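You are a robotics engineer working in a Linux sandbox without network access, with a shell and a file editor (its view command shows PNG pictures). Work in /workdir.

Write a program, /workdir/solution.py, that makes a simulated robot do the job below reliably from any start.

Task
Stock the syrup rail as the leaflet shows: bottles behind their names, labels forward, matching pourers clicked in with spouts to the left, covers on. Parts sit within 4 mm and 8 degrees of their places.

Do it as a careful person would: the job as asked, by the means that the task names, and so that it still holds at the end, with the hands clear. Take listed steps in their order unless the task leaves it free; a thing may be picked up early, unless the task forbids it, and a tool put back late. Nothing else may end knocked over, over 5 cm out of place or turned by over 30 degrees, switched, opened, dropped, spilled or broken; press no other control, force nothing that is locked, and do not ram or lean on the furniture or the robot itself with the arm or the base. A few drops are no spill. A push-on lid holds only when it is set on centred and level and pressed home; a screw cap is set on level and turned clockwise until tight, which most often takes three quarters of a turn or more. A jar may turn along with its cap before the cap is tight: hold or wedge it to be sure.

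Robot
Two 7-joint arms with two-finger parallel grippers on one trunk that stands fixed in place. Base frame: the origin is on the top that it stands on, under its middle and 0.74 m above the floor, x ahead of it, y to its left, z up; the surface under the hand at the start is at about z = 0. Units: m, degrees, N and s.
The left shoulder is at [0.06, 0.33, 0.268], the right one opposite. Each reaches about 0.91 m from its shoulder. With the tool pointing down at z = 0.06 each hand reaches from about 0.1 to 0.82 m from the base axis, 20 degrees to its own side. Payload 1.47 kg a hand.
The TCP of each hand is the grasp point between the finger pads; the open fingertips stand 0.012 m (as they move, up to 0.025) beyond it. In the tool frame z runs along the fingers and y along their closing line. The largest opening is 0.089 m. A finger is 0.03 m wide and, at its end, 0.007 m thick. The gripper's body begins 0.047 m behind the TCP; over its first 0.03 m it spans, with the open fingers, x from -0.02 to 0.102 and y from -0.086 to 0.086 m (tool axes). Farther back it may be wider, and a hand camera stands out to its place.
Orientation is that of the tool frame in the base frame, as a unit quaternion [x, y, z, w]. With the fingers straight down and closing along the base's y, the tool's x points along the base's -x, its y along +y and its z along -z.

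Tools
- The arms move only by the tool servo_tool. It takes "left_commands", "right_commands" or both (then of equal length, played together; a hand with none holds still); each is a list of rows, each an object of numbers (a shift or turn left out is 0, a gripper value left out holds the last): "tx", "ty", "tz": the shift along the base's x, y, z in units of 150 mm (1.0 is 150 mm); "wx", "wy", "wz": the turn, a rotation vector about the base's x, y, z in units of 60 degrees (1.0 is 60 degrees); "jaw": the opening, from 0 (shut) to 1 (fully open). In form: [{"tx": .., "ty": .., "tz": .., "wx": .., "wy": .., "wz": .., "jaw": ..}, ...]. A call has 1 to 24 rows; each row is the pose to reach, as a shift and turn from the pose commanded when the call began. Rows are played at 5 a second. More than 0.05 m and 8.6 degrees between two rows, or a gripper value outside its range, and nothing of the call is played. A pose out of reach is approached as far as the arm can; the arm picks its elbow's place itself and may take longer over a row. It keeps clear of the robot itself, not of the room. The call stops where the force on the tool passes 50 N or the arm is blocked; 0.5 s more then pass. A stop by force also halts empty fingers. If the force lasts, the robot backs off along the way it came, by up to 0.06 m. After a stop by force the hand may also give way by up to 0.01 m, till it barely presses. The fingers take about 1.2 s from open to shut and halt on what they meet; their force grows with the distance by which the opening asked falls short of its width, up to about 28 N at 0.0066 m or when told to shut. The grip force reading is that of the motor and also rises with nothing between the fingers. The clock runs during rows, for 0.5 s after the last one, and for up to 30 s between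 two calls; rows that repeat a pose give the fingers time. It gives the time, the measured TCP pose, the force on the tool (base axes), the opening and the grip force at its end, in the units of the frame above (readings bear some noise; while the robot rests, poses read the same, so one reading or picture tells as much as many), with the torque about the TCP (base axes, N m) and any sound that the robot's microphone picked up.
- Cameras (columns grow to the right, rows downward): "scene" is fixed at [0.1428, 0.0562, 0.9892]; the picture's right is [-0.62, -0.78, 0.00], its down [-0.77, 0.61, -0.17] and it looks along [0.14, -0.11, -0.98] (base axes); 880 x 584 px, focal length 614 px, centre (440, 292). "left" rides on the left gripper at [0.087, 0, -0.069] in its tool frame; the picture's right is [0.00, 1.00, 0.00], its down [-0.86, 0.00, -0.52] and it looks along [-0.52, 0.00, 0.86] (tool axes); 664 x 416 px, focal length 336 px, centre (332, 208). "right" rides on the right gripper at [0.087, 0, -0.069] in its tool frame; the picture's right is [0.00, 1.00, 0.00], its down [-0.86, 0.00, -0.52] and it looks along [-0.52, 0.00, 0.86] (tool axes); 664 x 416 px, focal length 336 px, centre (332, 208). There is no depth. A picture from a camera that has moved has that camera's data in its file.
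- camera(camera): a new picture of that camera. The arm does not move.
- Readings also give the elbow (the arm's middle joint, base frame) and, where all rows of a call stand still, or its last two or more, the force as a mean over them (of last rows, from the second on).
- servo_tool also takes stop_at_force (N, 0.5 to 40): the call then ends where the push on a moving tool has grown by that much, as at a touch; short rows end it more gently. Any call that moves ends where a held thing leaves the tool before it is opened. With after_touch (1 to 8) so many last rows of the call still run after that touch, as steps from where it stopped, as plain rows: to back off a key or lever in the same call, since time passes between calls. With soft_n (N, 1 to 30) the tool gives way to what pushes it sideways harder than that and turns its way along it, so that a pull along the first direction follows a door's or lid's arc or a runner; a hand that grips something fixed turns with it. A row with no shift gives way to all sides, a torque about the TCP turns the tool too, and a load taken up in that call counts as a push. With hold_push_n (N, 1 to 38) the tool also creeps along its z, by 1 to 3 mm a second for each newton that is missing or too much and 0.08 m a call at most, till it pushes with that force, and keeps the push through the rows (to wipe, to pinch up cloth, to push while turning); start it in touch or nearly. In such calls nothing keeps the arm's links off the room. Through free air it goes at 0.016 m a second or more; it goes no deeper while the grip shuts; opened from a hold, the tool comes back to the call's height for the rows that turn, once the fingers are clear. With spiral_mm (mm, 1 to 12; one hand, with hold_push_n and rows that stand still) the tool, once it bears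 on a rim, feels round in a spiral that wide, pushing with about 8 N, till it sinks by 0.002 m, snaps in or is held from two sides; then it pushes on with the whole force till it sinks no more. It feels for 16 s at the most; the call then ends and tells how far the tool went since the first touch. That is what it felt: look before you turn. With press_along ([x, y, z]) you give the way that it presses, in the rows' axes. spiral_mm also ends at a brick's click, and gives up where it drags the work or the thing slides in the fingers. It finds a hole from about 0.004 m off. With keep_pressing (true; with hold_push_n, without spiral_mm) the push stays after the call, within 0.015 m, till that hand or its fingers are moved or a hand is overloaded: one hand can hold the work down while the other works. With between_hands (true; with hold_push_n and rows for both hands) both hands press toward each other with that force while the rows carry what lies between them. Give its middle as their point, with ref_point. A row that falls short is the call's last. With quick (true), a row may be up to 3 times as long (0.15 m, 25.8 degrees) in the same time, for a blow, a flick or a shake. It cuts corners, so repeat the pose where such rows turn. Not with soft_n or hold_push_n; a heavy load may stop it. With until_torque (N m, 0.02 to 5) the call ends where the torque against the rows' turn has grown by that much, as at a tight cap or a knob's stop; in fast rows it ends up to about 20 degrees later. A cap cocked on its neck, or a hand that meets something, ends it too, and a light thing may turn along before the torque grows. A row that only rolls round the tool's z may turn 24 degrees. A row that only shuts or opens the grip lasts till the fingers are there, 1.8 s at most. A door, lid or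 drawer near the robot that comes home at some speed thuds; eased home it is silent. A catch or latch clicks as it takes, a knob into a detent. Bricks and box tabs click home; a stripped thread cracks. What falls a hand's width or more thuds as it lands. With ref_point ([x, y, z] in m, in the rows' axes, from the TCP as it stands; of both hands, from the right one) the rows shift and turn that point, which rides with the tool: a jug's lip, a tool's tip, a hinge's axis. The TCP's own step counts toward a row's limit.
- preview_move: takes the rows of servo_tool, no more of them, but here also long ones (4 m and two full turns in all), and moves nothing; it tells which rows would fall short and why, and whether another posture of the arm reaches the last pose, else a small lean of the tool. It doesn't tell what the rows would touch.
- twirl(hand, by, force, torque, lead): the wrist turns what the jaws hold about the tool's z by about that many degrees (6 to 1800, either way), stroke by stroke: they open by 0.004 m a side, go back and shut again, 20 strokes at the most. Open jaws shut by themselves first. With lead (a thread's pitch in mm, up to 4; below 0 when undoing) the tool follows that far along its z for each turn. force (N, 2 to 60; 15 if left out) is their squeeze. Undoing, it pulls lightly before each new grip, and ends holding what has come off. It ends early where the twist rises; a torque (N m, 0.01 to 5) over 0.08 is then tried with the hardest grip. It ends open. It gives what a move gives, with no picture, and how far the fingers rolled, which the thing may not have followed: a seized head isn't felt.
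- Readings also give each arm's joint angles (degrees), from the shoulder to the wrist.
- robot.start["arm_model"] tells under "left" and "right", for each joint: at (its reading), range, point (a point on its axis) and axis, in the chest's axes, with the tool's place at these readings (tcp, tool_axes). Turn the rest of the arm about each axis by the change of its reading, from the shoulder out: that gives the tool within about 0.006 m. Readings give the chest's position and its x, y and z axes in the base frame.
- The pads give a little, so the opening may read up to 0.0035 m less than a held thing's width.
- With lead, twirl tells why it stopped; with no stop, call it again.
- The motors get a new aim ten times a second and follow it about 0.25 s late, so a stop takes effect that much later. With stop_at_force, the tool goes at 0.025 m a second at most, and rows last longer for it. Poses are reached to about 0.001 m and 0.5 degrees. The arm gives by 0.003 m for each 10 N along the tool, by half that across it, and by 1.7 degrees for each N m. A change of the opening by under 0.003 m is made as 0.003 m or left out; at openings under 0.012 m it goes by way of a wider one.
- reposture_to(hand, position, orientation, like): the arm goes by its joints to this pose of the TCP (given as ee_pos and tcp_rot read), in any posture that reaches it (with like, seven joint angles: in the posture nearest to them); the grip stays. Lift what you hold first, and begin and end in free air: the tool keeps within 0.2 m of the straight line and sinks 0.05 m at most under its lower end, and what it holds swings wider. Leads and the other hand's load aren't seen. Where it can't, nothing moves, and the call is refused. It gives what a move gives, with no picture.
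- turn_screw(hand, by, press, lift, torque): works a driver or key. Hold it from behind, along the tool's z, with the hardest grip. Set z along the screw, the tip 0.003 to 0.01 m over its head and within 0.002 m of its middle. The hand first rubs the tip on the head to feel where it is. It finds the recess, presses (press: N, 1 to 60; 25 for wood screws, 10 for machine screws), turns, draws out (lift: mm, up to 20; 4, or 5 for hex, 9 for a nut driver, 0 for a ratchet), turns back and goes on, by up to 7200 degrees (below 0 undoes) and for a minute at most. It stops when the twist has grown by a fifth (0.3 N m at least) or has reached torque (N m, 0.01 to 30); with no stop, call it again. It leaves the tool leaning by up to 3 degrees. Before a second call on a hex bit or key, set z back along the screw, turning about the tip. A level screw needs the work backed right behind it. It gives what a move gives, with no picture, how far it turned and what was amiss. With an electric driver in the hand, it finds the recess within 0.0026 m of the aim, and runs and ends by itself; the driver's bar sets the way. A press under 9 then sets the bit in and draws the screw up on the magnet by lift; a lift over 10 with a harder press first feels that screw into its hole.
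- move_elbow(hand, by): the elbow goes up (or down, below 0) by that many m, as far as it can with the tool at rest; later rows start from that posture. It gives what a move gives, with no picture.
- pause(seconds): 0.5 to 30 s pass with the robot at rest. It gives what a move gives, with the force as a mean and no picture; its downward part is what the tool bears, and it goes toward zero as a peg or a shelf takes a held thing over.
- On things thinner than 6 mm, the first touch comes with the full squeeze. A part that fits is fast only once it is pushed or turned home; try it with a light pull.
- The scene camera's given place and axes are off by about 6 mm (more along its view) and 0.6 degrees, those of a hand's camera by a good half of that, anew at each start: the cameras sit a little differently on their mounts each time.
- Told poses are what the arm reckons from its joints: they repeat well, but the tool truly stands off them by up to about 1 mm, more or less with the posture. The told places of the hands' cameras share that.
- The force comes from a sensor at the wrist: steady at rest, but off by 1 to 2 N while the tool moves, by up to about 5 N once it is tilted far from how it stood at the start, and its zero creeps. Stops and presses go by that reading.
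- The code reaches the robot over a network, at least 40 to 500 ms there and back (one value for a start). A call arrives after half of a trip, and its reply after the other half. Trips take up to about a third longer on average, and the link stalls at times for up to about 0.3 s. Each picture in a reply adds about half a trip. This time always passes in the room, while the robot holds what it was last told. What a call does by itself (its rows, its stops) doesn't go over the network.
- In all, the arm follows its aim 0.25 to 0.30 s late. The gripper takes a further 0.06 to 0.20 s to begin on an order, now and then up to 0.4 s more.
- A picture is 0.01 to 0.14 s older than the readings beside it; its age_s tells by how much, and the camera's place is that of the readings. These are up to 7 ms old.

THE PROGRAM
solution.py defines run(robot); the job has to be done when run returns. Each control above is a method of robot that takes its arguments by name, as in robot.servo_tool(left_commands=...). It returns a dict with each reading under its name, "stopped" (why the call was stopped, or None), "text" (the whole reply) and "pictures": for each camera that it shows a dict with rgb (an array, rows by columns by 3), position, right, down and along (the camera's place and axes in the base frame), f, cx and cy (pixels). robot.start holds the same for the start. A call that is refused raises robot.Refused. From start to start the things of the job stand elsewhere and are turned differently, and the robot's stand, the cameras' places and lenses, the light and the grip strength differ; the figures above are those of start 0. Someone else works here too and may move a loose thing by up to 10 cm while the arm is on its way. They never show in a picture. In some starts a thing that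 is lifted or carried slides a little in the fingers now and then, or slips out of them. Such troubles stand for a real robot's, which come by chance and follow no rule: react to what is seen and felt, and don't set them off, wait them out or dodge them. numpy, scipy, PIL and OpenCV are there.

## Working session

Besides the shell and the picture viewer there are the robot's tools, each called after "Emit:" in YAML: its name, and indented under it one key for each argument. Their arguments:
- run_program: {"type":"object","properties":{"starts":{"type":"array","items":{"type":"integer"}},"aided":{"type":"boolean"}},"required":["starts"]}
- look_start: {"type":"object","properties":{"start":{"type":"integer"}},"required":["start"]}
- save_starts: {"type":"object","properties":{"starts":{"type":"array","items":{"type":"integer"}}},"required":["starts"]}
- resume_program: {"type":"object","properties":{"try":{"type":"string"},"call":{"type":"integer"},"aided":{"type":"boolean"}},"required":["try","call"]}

Start 0 reads:
time: 0.0
left_ee_pos: [0.4542, 0.0892, 0.2774]
left_tcp_rot: [0.001, 1.0, 0.0, 0.0]
left_force: [0.0, 0.0, 0.0]
left_wrist_torque: [0.0, 0.0, 0.0]
left_grip_width: 0.0888
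left_grasp_force: 0.0
left_joint angles: [27.3, -3.1, 4.1, 112.2, 0.3, 70.8, -148.9]
left_elbow: [0.0911, 0.31, 0.5632]
right_ee_pos: [0.3986, -0.2352, 0.3611]
right_tcp_rot: [0.001, 1.0, 0.001, 0.0]
right_force: [0.0, 0.0, 0.0]
right_wrist_torque: [0.0, 0.0, 0.0]
right_grip_width: 0.0888
right_grasp_force: 0.0
right_joint angles: [11.6, -24.1, 3.0, 118.5, 1.3, 85.7, -165.7]
right_elbow: [-0.011, -0.3421, 0.5572]
chest position: [0.0, 0.0001, 0.2681]
chest axes: [[1.0, 0.0004, 0.0], [-0.0004, 1.0, 0.0], [0.0, 0.0, 1.0]]
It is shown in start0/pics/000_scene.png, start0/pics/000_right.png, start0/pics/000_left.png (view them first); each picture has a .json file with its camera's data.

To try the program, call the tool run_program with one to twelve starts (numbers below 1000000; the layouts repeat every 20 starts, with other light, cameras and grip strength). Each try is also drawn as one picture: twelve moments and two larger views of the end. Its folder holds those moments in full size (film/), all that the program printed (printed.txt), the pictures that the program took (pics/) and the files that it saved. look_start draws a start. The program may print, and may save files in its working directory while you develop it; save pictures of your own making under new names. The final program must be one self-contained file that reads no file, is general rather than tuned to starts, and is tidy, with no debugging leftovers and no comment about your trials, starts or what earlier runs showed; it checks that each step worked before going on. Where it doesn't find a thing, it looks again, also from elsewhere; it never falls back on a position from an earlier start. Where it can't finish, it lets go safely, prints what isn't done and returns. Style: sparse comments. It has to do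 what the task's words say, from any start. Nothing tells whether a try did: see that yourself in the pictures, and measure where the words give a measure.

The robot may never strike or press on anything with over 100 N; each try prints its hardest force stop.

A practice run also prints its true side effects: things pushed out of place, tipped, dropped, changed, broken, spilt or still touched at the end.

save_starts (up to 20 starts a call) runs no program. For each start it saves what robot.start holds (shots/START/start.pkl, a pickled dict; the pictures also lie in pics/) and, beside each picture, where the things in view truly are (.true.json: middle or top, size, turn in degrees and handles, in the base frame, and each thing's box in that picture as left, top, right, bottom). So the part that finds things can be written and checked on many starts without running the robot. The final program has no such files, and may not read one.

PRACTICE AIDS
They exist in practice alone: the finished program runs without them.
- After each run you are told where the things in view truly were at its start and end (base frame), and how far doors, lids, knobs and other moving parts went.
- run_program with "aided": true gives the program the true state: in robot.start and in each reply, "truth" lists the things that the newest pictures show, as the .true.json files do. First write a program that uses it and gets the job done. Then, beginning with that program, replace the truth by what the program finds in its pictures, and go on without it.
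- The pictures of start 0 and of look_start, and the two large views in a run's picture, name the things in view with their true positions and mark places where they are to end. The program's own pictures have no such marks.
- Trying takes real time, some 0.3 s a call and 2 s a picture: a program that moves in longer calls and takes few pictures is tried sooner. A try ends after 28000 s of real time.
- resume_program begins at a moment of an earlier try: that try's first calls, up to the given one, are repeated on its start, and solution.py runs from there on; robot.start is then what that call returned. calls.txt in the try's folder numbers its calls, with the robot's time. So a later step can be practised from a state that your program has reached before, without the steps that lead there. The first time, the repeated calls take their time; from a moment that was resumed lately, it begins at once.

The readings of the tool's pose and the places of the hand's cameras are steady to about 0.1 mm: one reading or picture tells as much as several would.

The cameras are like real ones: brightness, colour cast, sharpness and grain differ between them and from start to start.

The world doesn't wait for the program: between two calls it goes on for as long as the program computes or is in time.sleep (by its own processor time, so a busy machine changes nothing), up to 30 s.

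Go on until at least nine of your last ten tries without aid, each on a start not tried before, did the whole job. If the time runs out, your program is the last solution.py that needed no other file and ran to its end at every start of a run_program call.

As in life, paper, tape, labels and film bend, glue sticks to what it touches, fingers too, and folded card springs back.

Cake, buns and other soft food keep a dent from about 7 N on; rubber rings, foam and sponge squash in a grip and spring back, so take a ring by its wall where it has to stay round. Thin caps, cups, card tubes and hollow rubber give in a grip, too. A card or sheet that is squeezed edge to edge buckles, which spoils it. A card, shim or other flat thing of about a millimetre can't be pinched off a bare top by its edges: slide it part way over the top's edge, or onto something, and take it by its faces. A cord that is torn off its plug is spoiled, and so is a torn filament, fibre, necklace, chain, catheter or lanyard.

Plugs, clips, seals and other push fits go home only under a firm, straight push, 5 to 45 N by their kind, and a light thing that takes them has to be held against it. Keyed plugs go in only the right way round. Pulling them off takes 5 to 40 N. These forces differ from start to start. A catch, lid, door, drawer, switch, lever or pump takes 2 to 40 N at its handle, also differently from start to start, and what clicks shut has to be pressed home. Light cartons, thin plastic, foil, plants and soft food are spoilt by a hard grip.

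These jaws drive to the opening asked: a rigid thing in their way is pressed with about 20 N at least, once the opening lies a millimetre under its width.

```bash
cd /workdir; ls -laR . | head -50; for f in start0/pics/*.json; do echo $f; cat $f; echo; done; nproc; python3 --version
```

```text
.:
total 16
drwxr-xr-x  4 agent agent 4096 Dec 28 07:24 .
drwxr-xr-x 22 root  root  4096 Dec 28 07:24 ..
drwxr-xr-x  2 agent agent 4096 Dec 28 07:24 pics
drwxr-xr-x  3 agent agent 4096 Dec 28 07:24 start0

./pics:
total 8
drwxr-xr-x 2 agent agent 4096 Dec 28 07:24 .
drwxr-xr-x 4 agent agent 4096 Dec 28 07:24 ..

./start0:
total 12
drwxr-xr-x 3 agent agent 4096 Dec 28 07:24 .
drwxr-xr-x 4 agent agent 4096 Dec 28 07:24 ..
drwxr-xr-x 2 agent agent 4096 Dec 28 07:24 pics

./start0/pics:
total 1484
drwxr-xr-x 2 agent agent   4096 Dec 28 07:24 .
drwxr-xr-x 3 agent agent   4096 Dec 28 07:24 ..
-rw-r--r-- 1 agent agent    195 Jan  1  1970 000_left.json
-rw-r--r-- 1 agent agent 398084 Jan  1  1970 000_left.png
-rw-r--r-- 1 agent agent    194 Jan  1  1970 000_right.json
-rw-r--r-- 1 agent agent 359239 Jan  1  1970 000_right.png
-rw-r--r-- 1 agent agent    197 Jan  1  1970 000_scene.json
-rw-r--r-- 1 agent agent 736388 Jan  1  1970 000_scene.png
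start0/pics/000_left.json
{"position": [0.3671, 0.0894, 0.3461], "right": [0.0013, 1.0, -0.0007], "down": [0.8554, -0.0008, 0.518], "along": [0.518, -0.0012, -0.8554], "f": 336.1, "cx": 332.0, "cy": 208.0, "age_s": 0.036}
start0/pics/000_right.json
{"position": [0.312, -0.2366, 0.4297], "right": [0.0011, 1.0, 0.0016], "down": [0.8561, -0.0018, 0.5168], "along": [0.5168, 0.0008, -0.8561], "f": 336.1, "cx": 332.0, "cy": 208.0, "age_s": 0.03}
start0/pics/000_scene.json
{"position": [0.1428, 0.0562, 0.9892], "right": [-0.6236, -0.7818, 0.0], "down": [-0.7697, 0.614, -0.1748], "along": [0.1366, -0.109, -0.9846], "f": 614.3, "cx": 440.0, "cy": 292.0, "age_s": 0.026}
2
Python 3.13.15
```

View /workdir/start0/pics/000_scene.png

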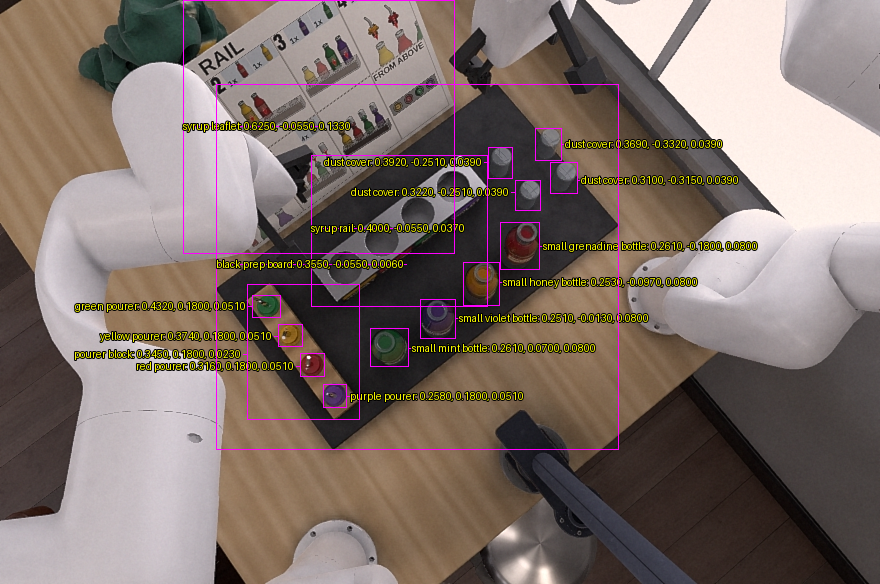

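View /workdir/start0/pics/000_right.png

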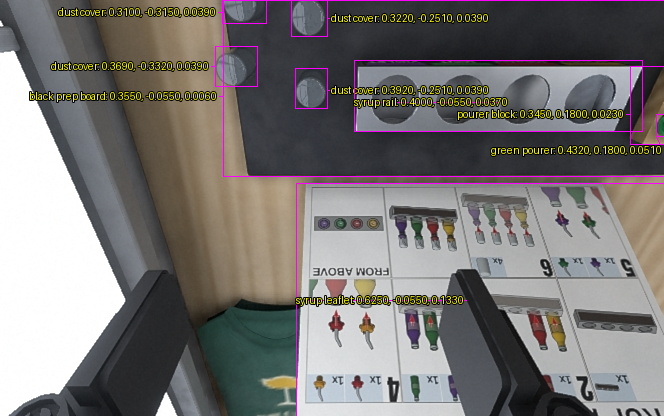

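View /workdir/start0/pics/000_left.png

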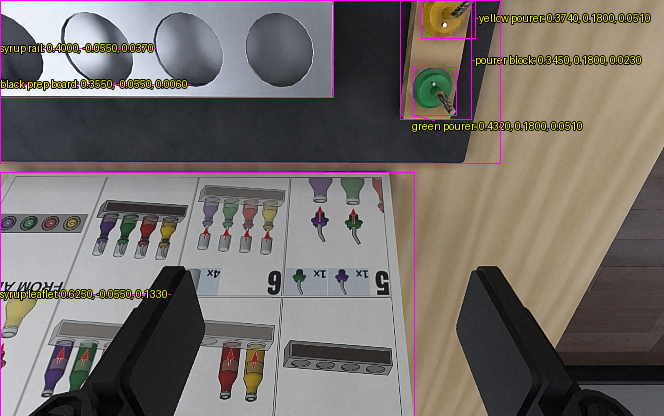

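Emit:
save_starts:
  starts: [0,1,2,3,4,5,6,7,8,9,10,11,12,13,14,15,16,17,18,19]

```text
shots/0: start.pkl, pics/000_scene.true.json, pics/000_right.true.json, pics/000_left.true.json
shots/1: start.pkl, pics/000_scene.true.json, pics/000_right.true.json, pics/000_left.true.json
shots/2: start.pkl, pics/000_scene.true.json, pics/000_right.true.json, pics/000_left.true.json
shots/3: start.pkl, pics/000_scene.true.json, pics/000_right.true.json, pics/000_left.true.json
shots/4: start.pkl, pics/000_scene.true.json, pics/000_right.true.json, pics/000_left.true.json
shots/5: start.pkl, pics/000_scene.true.json, pics/000_right.true.json, pics/000_left.true.json
shots/6: start.pkl, pics/000_scene.true.json, pics/000_right.true.json, pics/000_left.true.json
shots/7: start.pkl, pics/000_scene.true.json, pics/000_right.true.json, pics/000_left.true.json
shots/8: start.pkl, pics/000_scene.true.json, pics/000_right.true.json, pics/000_left.true.json
shots/9: start.pkl, pics/000_scene.true.json, pics/000_right.true.json, pics/000_left.true.json
shots/10: start.pkl, pics/000_scene.true.json, pics/000_right.true.json, pics/000_left.true.json
shots/11: start.pkl, pics/000_scene.true.json, pics/000_right.true.json, pics/000_left.true.json
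shots/12: start.pkl, pics/000_scene.true.json, pics/000_right.true.json, pics/000_left.true.json
shots/13: start.pkl, pics/000_scene.true.json, pics/000_right.true.json, pics/000_left.true.json
shots/14: start.pkl, pics/000_scene.true.json, pics/000_right.true.json, pics/000_left.true.json
shots/15: start.pkl, pics/000_scene.true.json, pics/000_right.true.json, pics/000_left.true.json
shots/16: start.pkl, pics/000_scene.true.json, pics/000_right.true.json, pics/000_left.true.json
shots/17: start.pkl, pics/000_scene.true.json, pics/000_right.true.json, pics/000_left.true.json
shots/18: start.pkl, pics/000_scene.true.json, pics/000_right.true.json, pics/000_left.true.json
shots/19: start.pkl, pics/000_scene.true.json, pics/000_right.true.json, pics/000_left.true.json
```

```bash
cd /workdir; ls -la shots/0 shots/0/pics; cat shots/0/pics/000_scene.true.json; python3 -c "
import pickle
s=pickle.load(open('shots/0/start.pkl','rb'))
for k,v in s.items():
    if k=='pictures':
        for c,p in v.items(): print(c,{a:(b.shape if hasattr(b,'shape') and a=='rgb' else b) for a,b in p.items()})
    else: print(repr(k),':',v)
"
```

```text
shots/0:
total 3144
drwxr-xr-x  3 agent agent    4096 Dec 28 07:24 .
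drwxr-xr-x 22 agent agent    4096 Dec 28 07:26 ..
drwxr-xr-x  2 agent agent    4096 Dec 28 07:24 pics
-rw-r--r--  1 agent agent 3203760 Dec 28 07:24 start.pkl

shots/0/pics:
total 1500
drwxr-xr-x 2 agent agent   4096 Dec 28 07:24 .
drwxr-xr-x 3 agent agent   4096 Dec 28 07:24 ..
-rw-r--r-- 1 agent agent    195 Jan  1  1970 000_left.json
-rw-r--r-- 1 agent agent 404773 Jan  1  1970 000_left.png
-rw-r--r-- 1 agent agent   2505 Jan  1  1970 000_left.true.json
-rw-r--r-- 1 agent agent    194 Jan  1  1970 000_right.json
-rw-r--r-- 1 agent agent 355016 Jan  1  1970 000_right.png
-rw-r--r-- 1 agent agent   2596 Jan  1  1970 000_right.true.json
-rw-r--r-- 1 agent agent    197 Jan  1  1970 000_scene.json
-rw-r--r-- 1 agent agent 741117 Jan  1  1970 000_scene.png
-rw-r--r-- 1 agent agent   2809 Jan  1  1970 000_scene.true.json
{"time_s": 0.0, "things": [{"name": "small honey bottle", "centre": [0.253, -0.097, 0.08], "size": [0.05, 0.05, 0.136], "yaw": -50.0, "tilt": 0, "foot_top_z": [0.012, 0.148], "box": [463, 262, 499, 305]}, {"name": "dust cover", "centre": [0.31, -0.315, 0.039], "size": [0.035, 0.035, 0.054], "yaw": -90.0, "tilt": 0, "foot_top_z": [0.012, 0.066], "box": [550, 162, 577, 193]}, {"name": "small grenadine bottle", "centre": [0.261, -0.18, 0.08], "size": [0.05, 0.05, 0.136], "yaw": -115.0, "tilt": 0, "foot_top_z": [0.012, 0.148], "box": [500, 222, 539, 269]}, {"name": "dust cover", "centre": [0.322, -0.251, 0.039], "size": [0.035, 0.035, 0.054], "yaw": -90.0, "tilt": 0, "foot_top_z": [0.012, 0.066], "box": [515, 180, 540, 210]}, {"name": "small mint bottle", "centre": [0.261, 0.07, 0.08], "size": [0.05, 0.05, 0.136], "yaw": -75.0, "tilt": 0, "foot_top_z": [0.012, 0.148], "box": [370, 328, 408, 366]}, {"name": "dust cover", "centre": [0.369, -0.332, 0.039], "size":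 [0.035, 0.035, 0.054], "yaw": -142.0, "tilt": 0, "foot_top_z": [0.012, 0.066], "box": [535, 128, 561, 160]}, {"name": "small violet bottle", "centre": [0.251, -0.013, 0.08], "size": [0.05, 0.05, 0.136], "yaw": -140.0, "tilt": 0, "foot_top_z": [0.012, 0.148], "box": [420, 299, 455, 338]}, {"name": "dust cover", "centre": [0.392, -0.251, 0.039], "size": [0.035, 0.035, 0.054], "yaw": -90.0, "tilt": 0, "foot_top_z": [0.012, 0.066], "box": [488, 147, 512, 178]}, {"name": "yellow pourer", "centre": [0.374, 0.18, 0.051], "size": [0.035, 0.035, 0.07], "yaw": -20.0, "tilt": 0, "foot_top_z": [0.016, 0.086], "box": [278, 324, 302, 346]}, {"name": "red pourer", "centre": [0.316, 0.18, 0.051], "size": [0.035, 0.035, 0.07], "yaw": 110.0, "tilt": 0, "foot_top_z": [0.016, 0.086], "box": [300, 353, 324, 376]}, {"name": "green pourer", "centre": [0.432, 0.18, 0.051], "size": [0.035, 0.035, 0.07], "yaw": -150.0, "tilt": 0, "foot_top_z": [0.016, 0.086], "box": [252, 295, 280, 317]}, {"name": "purple pourer", "centre": [0.258, 0.18, 0.051], "size": [0.035, 0.035, 0.07], "yaw": 40.0, "tilt": 0, "foot_top_z": [0.016, 0.086], "box": [323, 384, 346, 407]}, {"name": "syrup rail", "centre": [0.4, -0.055, 0.037], "size": [0.292, 0.068, 0.05], "yaw": -90.0, "tilt": 0, "foot_top_z": [0.012, 0.062], "box": [311, 155, 487, 306]}, {"name": "pourer block", "centre": [0.345, 0.18, 0.023], "size": [0.044, 0.23, 0.022], "yaw": -90.0, "tilt": 0, "foot_top_z": [0.012, 0.034], "box": [247, 284, 359, 419]}, {"name": "syrup leaflet", "centre": [0.625, -0.055, 0.133], "size": [0.42, 0.193, 0.265], "yaw": -90.0, "tilt": 0, "foot_top_z": [0.0, 0.265], "box": [183, 0, 454, 253]}, {"name": "black prep board", "centre": [0.355, -0.055, 0.006], "size": [0.58, 0.32, 0.012], "yaw": -90.0, "tilt": 0, "foot_top_z": [0.0,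 0.012], "box": [216, 84, 618, 449]}]}'stopped' : None
'text' : time: 0.0
left_ee_pos: [0.4542, 0.0892, 0.2774]
left_tcp_rot: [0.001, 1.0, 0.0, 0.0]
left_force: [0.0, 0.0, 0.0]
left_wrist_torque: [0.0, 0.0, 0.0]
left_grip_width: 0.0888
left_grasp_force: 0.0
left_joint angles: [27.3, -3.1, 4.1, 112.2, 0.3, 70.8, -148.9]
left_elbow: [0.0911, 0.31, 0.5632]
right_ee_pos: [0.3986, -0.2352, 0.3611]
right_tcp_rot: [0.001, 1.0, 0.001, 0.0]
right_force: [0.0, 0.0, 0.0]
right_wrist_torque: [0.0, 0.0, 0.0]
right_grip_width: 0.0888
right_grasp_force: 0.0
right_joint angles: [11.6, -24.1, 3.0, 118.5, 1.3, 85.7, -165.7]
right_elbow: [-0.011, -0.3421, 0.5572]
chest position: [0.0, 0.0001, 0.2681]
chest axes: [[1.0, 0.0004, 0.0], [-0.0004, 1.0, 0.0], [0.0, 0.0, 1.0]]
'time' : 0.0
'left_ee_pos' : [0.4542, 0.0892, 0.2774]
'left_tcp_rot' : [0.001, 1.0, 0.0, 0.0]
'left_force' : [0.0, 0.0, 0.0]
'left_wrist_torque' : [0.0, 0.0, 0.0]
'left_grip_width' : 0.0888
'left_grasp_force' : 0.0
'left_joint angles' : [27.3, -3.1, 4.1, 112.2, 0.3, 70.8, -148.9]
'left_elbow' : [0.0911, 0.31, 0.5632]
'right_ee_pos' : [0.3986, -0.2352, 0.3611]
'right_tcp_rot' : [0.001, 1.0, 0.001, 0.0]
'right_force' : [0.0, 0.0, 0.0]
'right_wrist_torque' : [0.0, 0.0, 0.0]
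'right_grip_width' : 0.0888
'right_grasp_force' : 0.0
'right_joint angles' : [11.6, -24.1, 3.0, 118.5, 1.3, 85.7, -165.7]
'right_elbow' : [-0.011, -0.3421, 0.5572]
'chest position' : [0.0, 0.0001, 0.2681]
'chest axes' : [[1.0, 0.0004, 0.0], [-0.0004, 1.0, 0.0], [0.0, 0.0, 1.0]]
scene {'position': array([0.1428, 0.0562, 0.9892]), 'right': array([-0.6236, -0.7818,  0.    ]), 'down': array([-0.7697,  0.614 , -0.1748]), 'along': array([ 0.1366, -0.109 , -0.9846]), 'f': 614.3, 'cx': 440.0, 'cy': 292.0, 'age_s': 0.026, 'rgb': (584, 880, 3)}
right {'position': array([ 0.312 , -0.2366,  0.4297]), 'right': array([0.0011, 1.    , 0.0016]), 'down': array([ 0.8561, -0.0018,  0.5168]), 'along': array([ 5.168e-01,  8.000e-04, -8.561e-01]), 'f': 336.1, 'cx': 332.0, 'cy': 208.0, 'age_s': 0.03, 'rgb': (416, 664, 3)}
left {'position': array([0.3671, 0.0894, 0.3461]), 'right': array([ 1.3e-03,  1.0e+00, -7.0e-04]), 'down': array([ 8.554e-01, -8.000e-04,  5.180e-01]), 'along': array([ 0.518 , -0.0012, -0.8554]), 'f': 336.1, 'cx': 332.0, 'cy': 208.0, 'age_s': 0.036, 'rgb': (416, 664, 3)}
'arm_model' : {'left': {'at': [27.27, -3.07, 4.07, 112.24, 0.25, 70.77, -148.87], 'range': [[-175.0, 175.0], [-116.0, 118.0], [-175.0, 175.0], [-3.0, 181.0], [-175.0, 175.0], [-95.0, 178.0], [-175.0, 175.0]], 'point': [[0.06, 0.33, 0.0], [0.06, 0.33, 0.0], [0.046, 0.3372, 0.2926], [0.0908, 0.3099, 0.2954], [0.389, 0.1286, 0.2561], [0.389, 0.1286, 0.2561], [0.454, 0.0891, 0.1592]], 'axis': [[0.0, 0.0, -1.0], [0.4581, 0.8889, 0.0], [0.0476, -0.0245, -0.9986], [0.5199, 0.8542, 0.0038], [-0.8075, 0.49, 0.3285], [0.5187, 0.855, -0.0003], [-0.0007, 0.0008, 1.0]], 'slides': [False, False, False, False, False, False, False], 'tcp': [0.4541, 0.089, 0.0094], 'tool_axes': [[-1.0, 0.002, -0.0007], [0.002, 1.0, -0.0008],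 [0.0007, -0.0008, -1.0]]}, 'right': {'at': [11.59, -24.14, 3.01, 118.47, 1.33, 85.66, -165.67], 'range': [[-175.0, 175.0], [-116.0, 118.0], [-175.0, 175.0], [-3.0, 181.0], [-175.0, 175.0], [-95.0, 178.0], [-175.0, 175.0]], 'point': [[0.06, -0.33, 0.0], [0.06, -0.33, 0.0], [-0.0574, -0.3541, 0.2674], [-0.0111, -0.3418, 0.2889], [0.3252, -0.2547, 0.3401], [0.3252, -0.2547, 0.3401], [0.3988, -0.2358, 0.2431]], 'axis': [[0.0, 0.0, 1.0], [-0.2009, 0.9796, 0.0], [-0.4006, -0.0822, 0.9125], [-0.2476, 0.9686, -0.0215], [0.9665, 0.2453, -0.0759], [-0.2459, 0.9693, 0.0018], [-0.0007, 0.0016, -1.0]], 'slides': [False, False, False, False, False, False, False], 'tcp': [0.3987, -0.2356, 0.0933], 'tool_axes': [[-1.0, 0.0016, 0.0007], [0.0016, 1.0, 0.0016], [-0.0007, 0.0016, -1.0]]}}
```

```bash
cd /workdir; python3 -c "
import json,glob
for s in range(20):
    t=json.load(open(f'shots/{s}/pics/000_scene.true.json'))['things']
    import pickle
    st=pickle.load(open(f'shots/{s}/start.pkl','rb'))
    print('---',s, st['left_ee_pos'], st['right_ee_pos'], st['chest position'], st['pictures']['scene']['position'],st['pictures']['scene']['f'],st['pictures']['left']['f'],st['pictures']['right']['f'])
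    for x in sorted(t,key=lambda x:x['name']): print('  ',x['name'],x['centre'],x['size'],x['yaw'],x['tilt'],x['foot_top_z'])
" > truth_all.txt; head -130 truth_all.txt
```

```text
--- 0 [0.4542, 0.0892, 0.2774] [0.3986, -0.2352, 0.3611] [0.0, 0.0001, 0.2681] [0.1428 0.0562 0.9892] 614.3 336.1 336.1
   black prep board [0.355, -0.055, 0.006] [0.58, 0.32, 0.012] -90.0 0 [0.0, 0.012]
   dust cover [0.31, -0.315, 0.039] [0.035, 0.035, 0.054] -90.0 0 [0.012, 0.066]
   dust cover [0.322, -0.251, 0.039] [0.035, 0.035, 0.054] -90.0 0 [0.012, 0.066]
   dust cover [0.369, -0.332, 0.039] [0.035, 0.035, 0.054] -142.0 0 [0.012, 0.066]
   dust cover [0.392, -0.251, 0.039] [0.035, 0.035, 0.054] -90.0 0 [0.012, 0.066]
   green pourer [0.432, 0.18, 0.051] [0.035, 0.035, 0.07] -150.0 0 [0.016, 0.086]
   pourer block [0.345, 0.18, 0.023] [0.044, 0.23, 0.022] -90.0 0 [0.012, 0.034]
   purple pourer [0.258, 0.18, 0.051] [0.035, 0.035, 0.07] 40.0 0 [0.016, 0.086]
   red pourer [0.316, 0.18, 0.051] [0.035, 0.035, 0.07] 110.0 0 [0.016, 0.086]
   small grenadine bottle [0.261, -0.18, 0.08] [0.05, 0.05, 0.136] -115.0 0 [0.012, 0.148]
   small honey bottle [0.253, -0.097, 0.08] [0.05, 0.05, 0.136] -50.0 0 [0.012, 0.148]
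   small mint bottle [0.261, 0.07, 0.08] [0.05, 0.05, 0.136] -75.0 0 [0.012, 0.148]
   small violet bottle [0.251, -0.013, 0.08] [0.05, 0.05, 0.136] -140.0 0 [0.012, 0.148]
   syrup leaflet [0.625, -0.055, 0.133] [0.42, 0.193, 0.265] -90.0 0 [0.0, 0.265]
   syrup rail [0.4, -0.055, 0.037] [0.292, 0.068, 0.05] -90.0 0 [0.012, 0.062]
   yellow pourer [0.374, 0.18, 0.051] [0.035, 0.035, 0.07] -20.0 0 [0.016, 0.086]
--- 1 [0.3782, 0.1007, 0.3548] [0.3771, -0.2676, 0.3482] [-0.0001, -0.0001, 0.2679] [0.0895 0.6051 0.5955] 757.8 336.1 336.1
   black prep board [0.355, -0.055, 0.006] [0.58, 0.32, 0.012] -90.0 0 [0.0, 0.012]
   dust cover [0.303, -0.321, 0.039] [0.035, 0.035, 0.054] -123.0 0 [0.012, 0.066]
   dust cover [0.322, -0.251, 0.039] [0.035, 0.035, 0.054] -90.0 0 [0.012, 0.066]
   dust cover [0.38, -0.315, 0.039] [0.035, 0.035, 0.054] -90.0 0 [0.012, 0.066]
   dust cover [0.392, -0.251, 0.039] [0.035, 0.035, 0.054] -90.0 0 [0.012, 0.066]
   green pourer [0.432, 0.18, 0.051] [0.035, 0.035, 0.07] -150.0 0 [0.016, 0.086]
   pourer block [0.345, 0.18, 0.023] [0.044, 0.23, 0.022] -90.0 0 [0.012, 0.034]
   purple pourer [0.258, 0.18, 0.051] [0.035, 0.035, 0.07] 40.0 0 [0.016, 0.086]
   red pourer [0.316, 0.18, 0.051] [0.035, 0.035, 0.07] 110.0 0 [0.016, 0.086]
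   small grenadine bottle [0.261, -0.18, 0.08] [0.05, 0.05, 0.136] -115.0 0 [0.012, 0.148]
   small honey bottle [0.253, -0.097, 0.08] [0.05, 0.05, 0.136] -50.0 0 [0.012, 0.148]
   small mint bottle [0.261, 0.07, 0.08] [0.05, 0.05, 0.136] -75.0 0 [0.012, 0.148]
   small violet bottle [0.251, -0.013, 0.08] [0.05, 0.05, 0.136] -140.0 0 [0.012, 0.148]
   syrup leaflet [0.625, -0.055, 0.133] [0.42, 0.193, 0.265] -90.0 0 [0.0, 0.265]
   syrup rail [0.4, -0.055, 0.037] [0.292, 0.068, 0.05] -90.0 0 [0.012, 0.062]
   yellow pourer [0.374, 0.18, 0.051] [0.035, 0.035, 0.07] -20.0 0 [0.016, 0.086]
--- 2 [0.3884, 0.0473, 0.3197] [0.3927, -0.3175, 0.3664] [0.0001, -0.0, 0.268] [0.0367 0.1188 0.9503] 559.1 336.1 336.1
   black prep board [0.305, -0.105, 0.006] [0.58, 0.32, 0.012] -90.0 0 [0.0, 0.012]
   dust cover [0.259, -0.381, 0.039] [0.035, 0.035, 0.054] -52.0 0 [0.012, 0.066]
   dust cover [0.272, -0.301, 0.039] [0.035, 0.035, 0.054] -90.0 0 [0.012, 0.066]
   dust cover [0.322, -0.382, 0.039] [0.035, 0.035, 0.054] -57.0 0 [0.012, 0.066]
   dust cover [0.342, -0.301, 0.039] [0.035, 0.035, 0.054] -90.0 0 [0.012, 0.066]
   green pourer [0.382, 0.13, 0.051] [0.035, 0.035, 0.07] -150.0 0 [0.016, 0.086]
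   pourer block [0.295, 0.13, 0.023] [0.044, 0.23, 0.022] -90.0 0 [0.012, 0.034]
   purple pourer [0.208, 0.13, 0.051] [0.035, 0.035, 0.07] 40.0 0 [0.016, 0.086]
   red pourer [0.266, 0.13, 0.051] [0.035, 0.035, 0.07] 110.0 0 [0.016, 0.086]
   small grenadine bottle [0.224, -0.234, 0.08] [0.05, 0.05, 0.136] -99.0 0 [0.012, 0.148]
   small honey bottle [0.217, -0.158, 0.08] [0.05, 0.05, 0.136] -123.0 0 [0.012, 0.148]
   small mint bottle [0.231, 0.023, 0.08] [0.05, 0.05, 0.136] 43.0 0 [0.012, 0.148]
   small violet bottle [0.201, -0.063, 0.08] [0.05, 0.05, 0.136] -140.0 0 [0.012, 0.148]
   syrup leaflet [0.575, -0.105, 0.133] [0.42, 0.193, 0.265] -90.0 0 [0.0, 0.265]
   syrup rail [0.35, -0.105, 0.037] [0.292, 0.068, 0.05] -90.0 0 [0.012, 0.062]
   yellow pourer [0.324, 0.13, 0.051] [0.035, 0.035, 0.07] -20.0 0 [0.016, 0.086]
--- 3 [0.5133, -0.0181, 0.2927] [0.3848, -0.3634, 0.3493] [-0.0, -0.0, 0.2681] [-0.1161  0.2247  0.8198] 608.8 336.1 336.1
   black prep board [0.305, -0.105, 0.006] [0.58, 0.32, 0.012] -90.0 0 [0.0, 0.012]
   dust cover [0.26, -0.365, 0.039] [0.035, 0.035, 0.054] -90.0 0 [0.012, 0.066]
   dust cover [0.272, -0.301, 0.039] [0.035, 0.035, 0.054] -90.0 0 [0.012, 0.066]
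   dust cover [0.33, -0.365, 0.039] [0.035, 0.035, 0.054] -90.0 0 [0.012, 0.066]
   dust cover [0.327, -0.293, 0.039] [0.035, 0.035, 0.054] 36.0 0 [0.012, 0.066]
   green pourer [0.382, 0.13, 0.051] [0.035, 0.035, 0.07] -150.0 0 [0.016, 0.086]
   pourer block [0.295, 0.13, 0.023] [0.044, 0.23, 0.022] -90.0 0 [0.012, 0.034]
   purple pourer [0.208, 0.13, 0.051] [0.035, 0.035, 0.07] 40.0 0 [0.016, 0.086]
   red pourer [0.266, 0.13, 0.051] [0.035, 0.035, 0.07] 110.0 0 [0.016, 0.086]
   small grenadine bottle [0.194, -0.232, 0.08] [0.05, 0.05, 0.136] -139.0 0 [0.012, 0.148]
   small honey bottle [0.203, -0.147, 0.08] [0.05, 0.05, 0.136] -50.0 0 [0.012, 0.148]
   small mint bottle [0.2, 0.04, 0.08] [0.05, 0.05, 0.136] 14.0 0 [0.012, 0.148]
   small violet bottle [0.201, -0.063, 0.08] [0.05, 0.05, 0.136] -140.0 0 [0.012, 0.148]
   syrup leaflet [0.575, -0.105, 0.133] [0.42, 0.193, 0.265] -90.0 0 [0.0, 0.265]
   syrup rail [0.35, -0.105, 0.037] [0.292, 0.068, 0.05] -90.0 0 [0.012, 0.062]
   yellow pourer [0.324, 0.13, 0.051] [0.035, 0.035, 0.07] -20.0 0 [0.016, 0.086]
--- 4 [0.3852, 0.0707, 0.2832] [0.459, -0.4472, 0.2645] [0.0, 0.0001, 0.2679] [ 0.0142 -0.1328  0.98  ] 710.7 336.1 336.1
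   black prep board [0.355, -0.105, 0.006] [0.58, 0.32, 0.012] -90.0 0 [0.0, 0.012]
   dust cover [0.31, -0.365, 0.039] [0.035, 0.035, 0.054] -90.0 0 [0.012, 0.066]
   dust cover [0.322, -0.301, 0.039] [0.035, 0.035, 0.054] -90.0 0 [0.012, 0.066]
   dust cover [0.38, -0.365, 0.039] [0.035, 0.035, 0.054] -90.0 0 [0.012, 0.066]
   dust cover [0.392, -0.301, 0.039] [0.035, 0.035, 0.054] -90.0 0 [0.012, 0.066]
   green pourer [0.432, 0.13, 0.051] [0.035, 0.035, 0.07] -150.0 0 [0.016, 0.086]
   pourer block [0.345, 0.13, 0.023] [0.044, 0.23, 0.022] -90.0 0 [0.012, 0.034]
   purple pourer [0.258, 0.13, 0.051] [0.035, 0.035, 0.07] 40.0 0 [0.016, 0.086]
   red pourer [0.316, 0.13, 0.051] [0.035, 0.035, 0.07] 110.0 0 [0.016, 0.086]
   small grenadine bottle [0.261, -0.23, 0.08] [0.05, 0.05, 0.136] -115.0 0 [0.012, 0.148]
   small honey bottle [0.253, -0.147, 0.08] [0.05, 0.05, 0.136] -50.0 0 [0.012, 0.148]
   small mint bottle [0.261, 0.02, 0.08] [0.05, 0.05, 0.136] -75.0 0 [0.012, 0.148]
   small violet bottle [0.251, -0.063, 0.08] [0.05, 0.05, 0.136] -140.0 0 [0.012, 0.148]
   syrup leaflet [0.625, -0.105, 0.133] [0.42, 0.193, 0.265] -90.0 0 [0.0, 0.265]
   syrup rail [0.4, -0.105, 0.037] [0.292, 0.068, 0.05] -90.0 0 [0.012, 0.062]
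   yellow pourer [0.374, 0.13, 0.051] [0.035, 0.035, 0.07] -20.0 0 [0.016, 0.086]
--- 5 [0.4622, -0.0268, 0.3379] [0.4171, -0.3336, 0.2656] [0.0001, 0.0, 0.268] [0.0583 0.0512 0.971 ] 624.3 336.1 336.1
   black prep board [0.305, -0.105, 0.006] [0.58, 0.32, 0.012] -90.0 0 [0.0, 0.012]
   dust cover [0.26, -0.365, 0.039] [0.035, 0.035, 0.054] -90.0 0 [0.012, 0.066]
   dust cover [0.285, -0.304, 0.039] [0.035, 0.035, 0.054] 164.0 0 [0.012, 0.066]
   dust cover [0.33, -0.365, 0.039] [0.035, 0.035, 0.054] -90.0 0 [0.012, 0.066]
   dust cover [0.356, -0.305, 0.039] [0.035, 0.035, 0.054] 120.0 0 [0.012, 0.066]
   green pourer [0.382, 0.13, 0.051] [0.035, 0.035, 0.07] -150.0 0 [0.016, 0.086]
   pourer block [0.295, 0.13, 0.023] [0.044, 0.23, 0.022] -90.0 0 [0.012, 0.034]
   purple pourer [0.208, 0.13, 0.051] [0.035, 0.035, 0.07] 40.0 0 [0.016, 0.086]
   red pourer [0.266, 0.13, 0.051] [0.035, 0.035, 0.07] 110.0 0 [0.016, 0.086]
   small grenadine bottle [0.211, -0.23, 0.08] [0.05, 0.05, 0.136] -115.0 0 [0.012, 0.148]
   small honey bottle [0.203, -0.147, 0.08] [0.05, 0.05, 0.136] -50.0 0 [0.012, 0.148]
   small mint bottle [0.211, 0.02, 0.08] [0.05, 0.05, 0.136] -75.0 0 [0.012, 0.148]
   small violet bottle [0.201, -0.063, 0.08] [0.05, 0.05, 0.136] -140.0 0 [0.012, 0.148]
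   syrup leaflet [0.575, -0.105, 0.133] [0.42, 0.193, 0.265] -90.0 0 [0.0, 0.265]
   syrup rail [0.35, -0.105, 0.037] [0.292, 0.068, 0.05] -90.0 0 [0.012, 0.062]
   yellow pourer [0.324, 0.13, 0.051] [0.035, 0.035, 0.07] -20.0 0 [0.016, 0.086]
--- 6 [0.4631, 0.0088, 0.3667] [0.4118, -0.4055, 0.2836] [-0.0002, -0.0002, 0.268] [ 0.0826 -0.0108  0.9901] 653.1 336.1 336.1
   black prep board [0.305, -0.105, 0.006] [0.58, 0.32, 0.012] -90.0 0 [0.0, 0.012]
   dust cover [0.26, -0.365, 0.039] [0.035, 0.035, 0.054] -90.0 0 [0.012, 0.066]
   dust cover [0.272, -0.301, 0.039] [0.035, 0.035, 0.054] -90.0 0 [0.012, 0.066]
   dust cover [0.33, -0.365, 0.039] [0.035, 0.035, 0.054] -90.0 0 [0.012, 0.066]
   dust cover [0.342, -0.301, 0.039] [0.035, 0.035, 0.054] -90.0 0 [0.012, 0.066]
   green pourer [0.382, 0.13, 0.051] [0.035, 0.035, 0.07] -150.0 0 [0.016, 0.086]
   pourer block [0.295, 0.13, 0.023] [0.044, 0.23, 0.022] -90.0 0 [0.012, 0.034]
   purple pourer [0.208, 0.13, 0.051] [0.035, 0.035, 0.07] 40.0 0 [0.016, 0.086]
   red pourer [0.266, 0.13, 0.051] [0.035, 0.035, 0.07] 110.0 0 [0.016, 0.086]
   small grenadine bottle [0.194, -0.232, 0.08] [0.05, 0.05, 0.136] -124.0 0 [0.012, 0.148]
   small honey bottle [0.203, -0.147, 0.08] [0.05, 0.05, 0.136] -50.0 0 [0.012, 0.148]
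   small mint bottle [0.211, 0.02, 0.08] [0.05, 0.05, 0.136] -75.0 0 [0.012, 0.148]
   small violet bottle [0.201, -0.063, 0.08] [0.05, 0.05, 0.136] -140.0 0 [0.012, 0.148]
   syrup leaflet [0.575, -0.105, 0.133] [0.42, 0.193, 0.265] -90.0 0 [0.0, 0.265]
   syrup rail [0.35, -0.105, 0.037] [0.292, 0.068, 0.05] -90.0 0 [0.012, 0.062]
   yellow pourer [0.324, 0.13, 0.051] [0.035, 0.035, 0.07] -20.0 0 [0.016, 0.086]
--- 7 [0.4626, 0.0029, 0.3341] [0.4275, -0.4349, 0.3396] [-0.0001, -0.0, 0.2679] [ 0.0452 -0.0524  1.0203] 687.1 336.1 336.1
   black prep board [0.305, -0.105, 0.006] [0.58, 0.32, 0.012] -90.0 0 [0.0, 0.012]
   dust cover [0.269, -0.376, 0.039] [0.035, 0.035, 0.054] -31.0 0 [0.012, 0.066]
   dust cover [0.272, -0.301, 0.039] [0.035, 0.035, 0.054] -90.0 0 [0.012, 0.066]
   dust cover [0.33, -0.365, 0.039] [0.035, 0.035, 0.054] -90.0 0 [0.012, 0.066]
   dust cover [0.342, -0.301, 0.039] [0.035, 0.035, 0.054] -90.0 0 [0.012, 0.066]
   green pourer [0.382, 0.13, 0.051] [0.035, 0.035, 0.07] -150.0 0 [0.016, 0.086]
   pourer block [0.295, 0.13, 0.023] [0.044, 0.23, 0.022] -90.0 0 [0.012, 0.034]
   purple pourer [0.208, 0.13, 0.051] [0.035, 0.035, 0.07] 40.0 0 [0.016, 0.086]
   red pourer [0.266, 0.13, 0.051] [0.035, 0.035, 0.07] 110.0 0 [0.016, 0.086]
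   small grenadine bottle [0.211, -0.23, 0.08] [0.05, 0.05, 0.136] -115.0 0 [0.012, 0.148]
```

```bash
cd /workdir; mkdir -p v; python3 -c "
import pickle,numpy as np
from PIL import Image
for g in range(5):
    ims=[pickle.load(open(f'shots/{s}/start.pkl','rb'))['pictures']['scene']['rgb'] for s in range(4*g,4*g+4)]
    Image.fromarray(np.vstack([np.hstack(ims[:2]),np.hstack(ims[2:])])).save(f'v/sc{g}.png')
"
```

```text
(no output)
```

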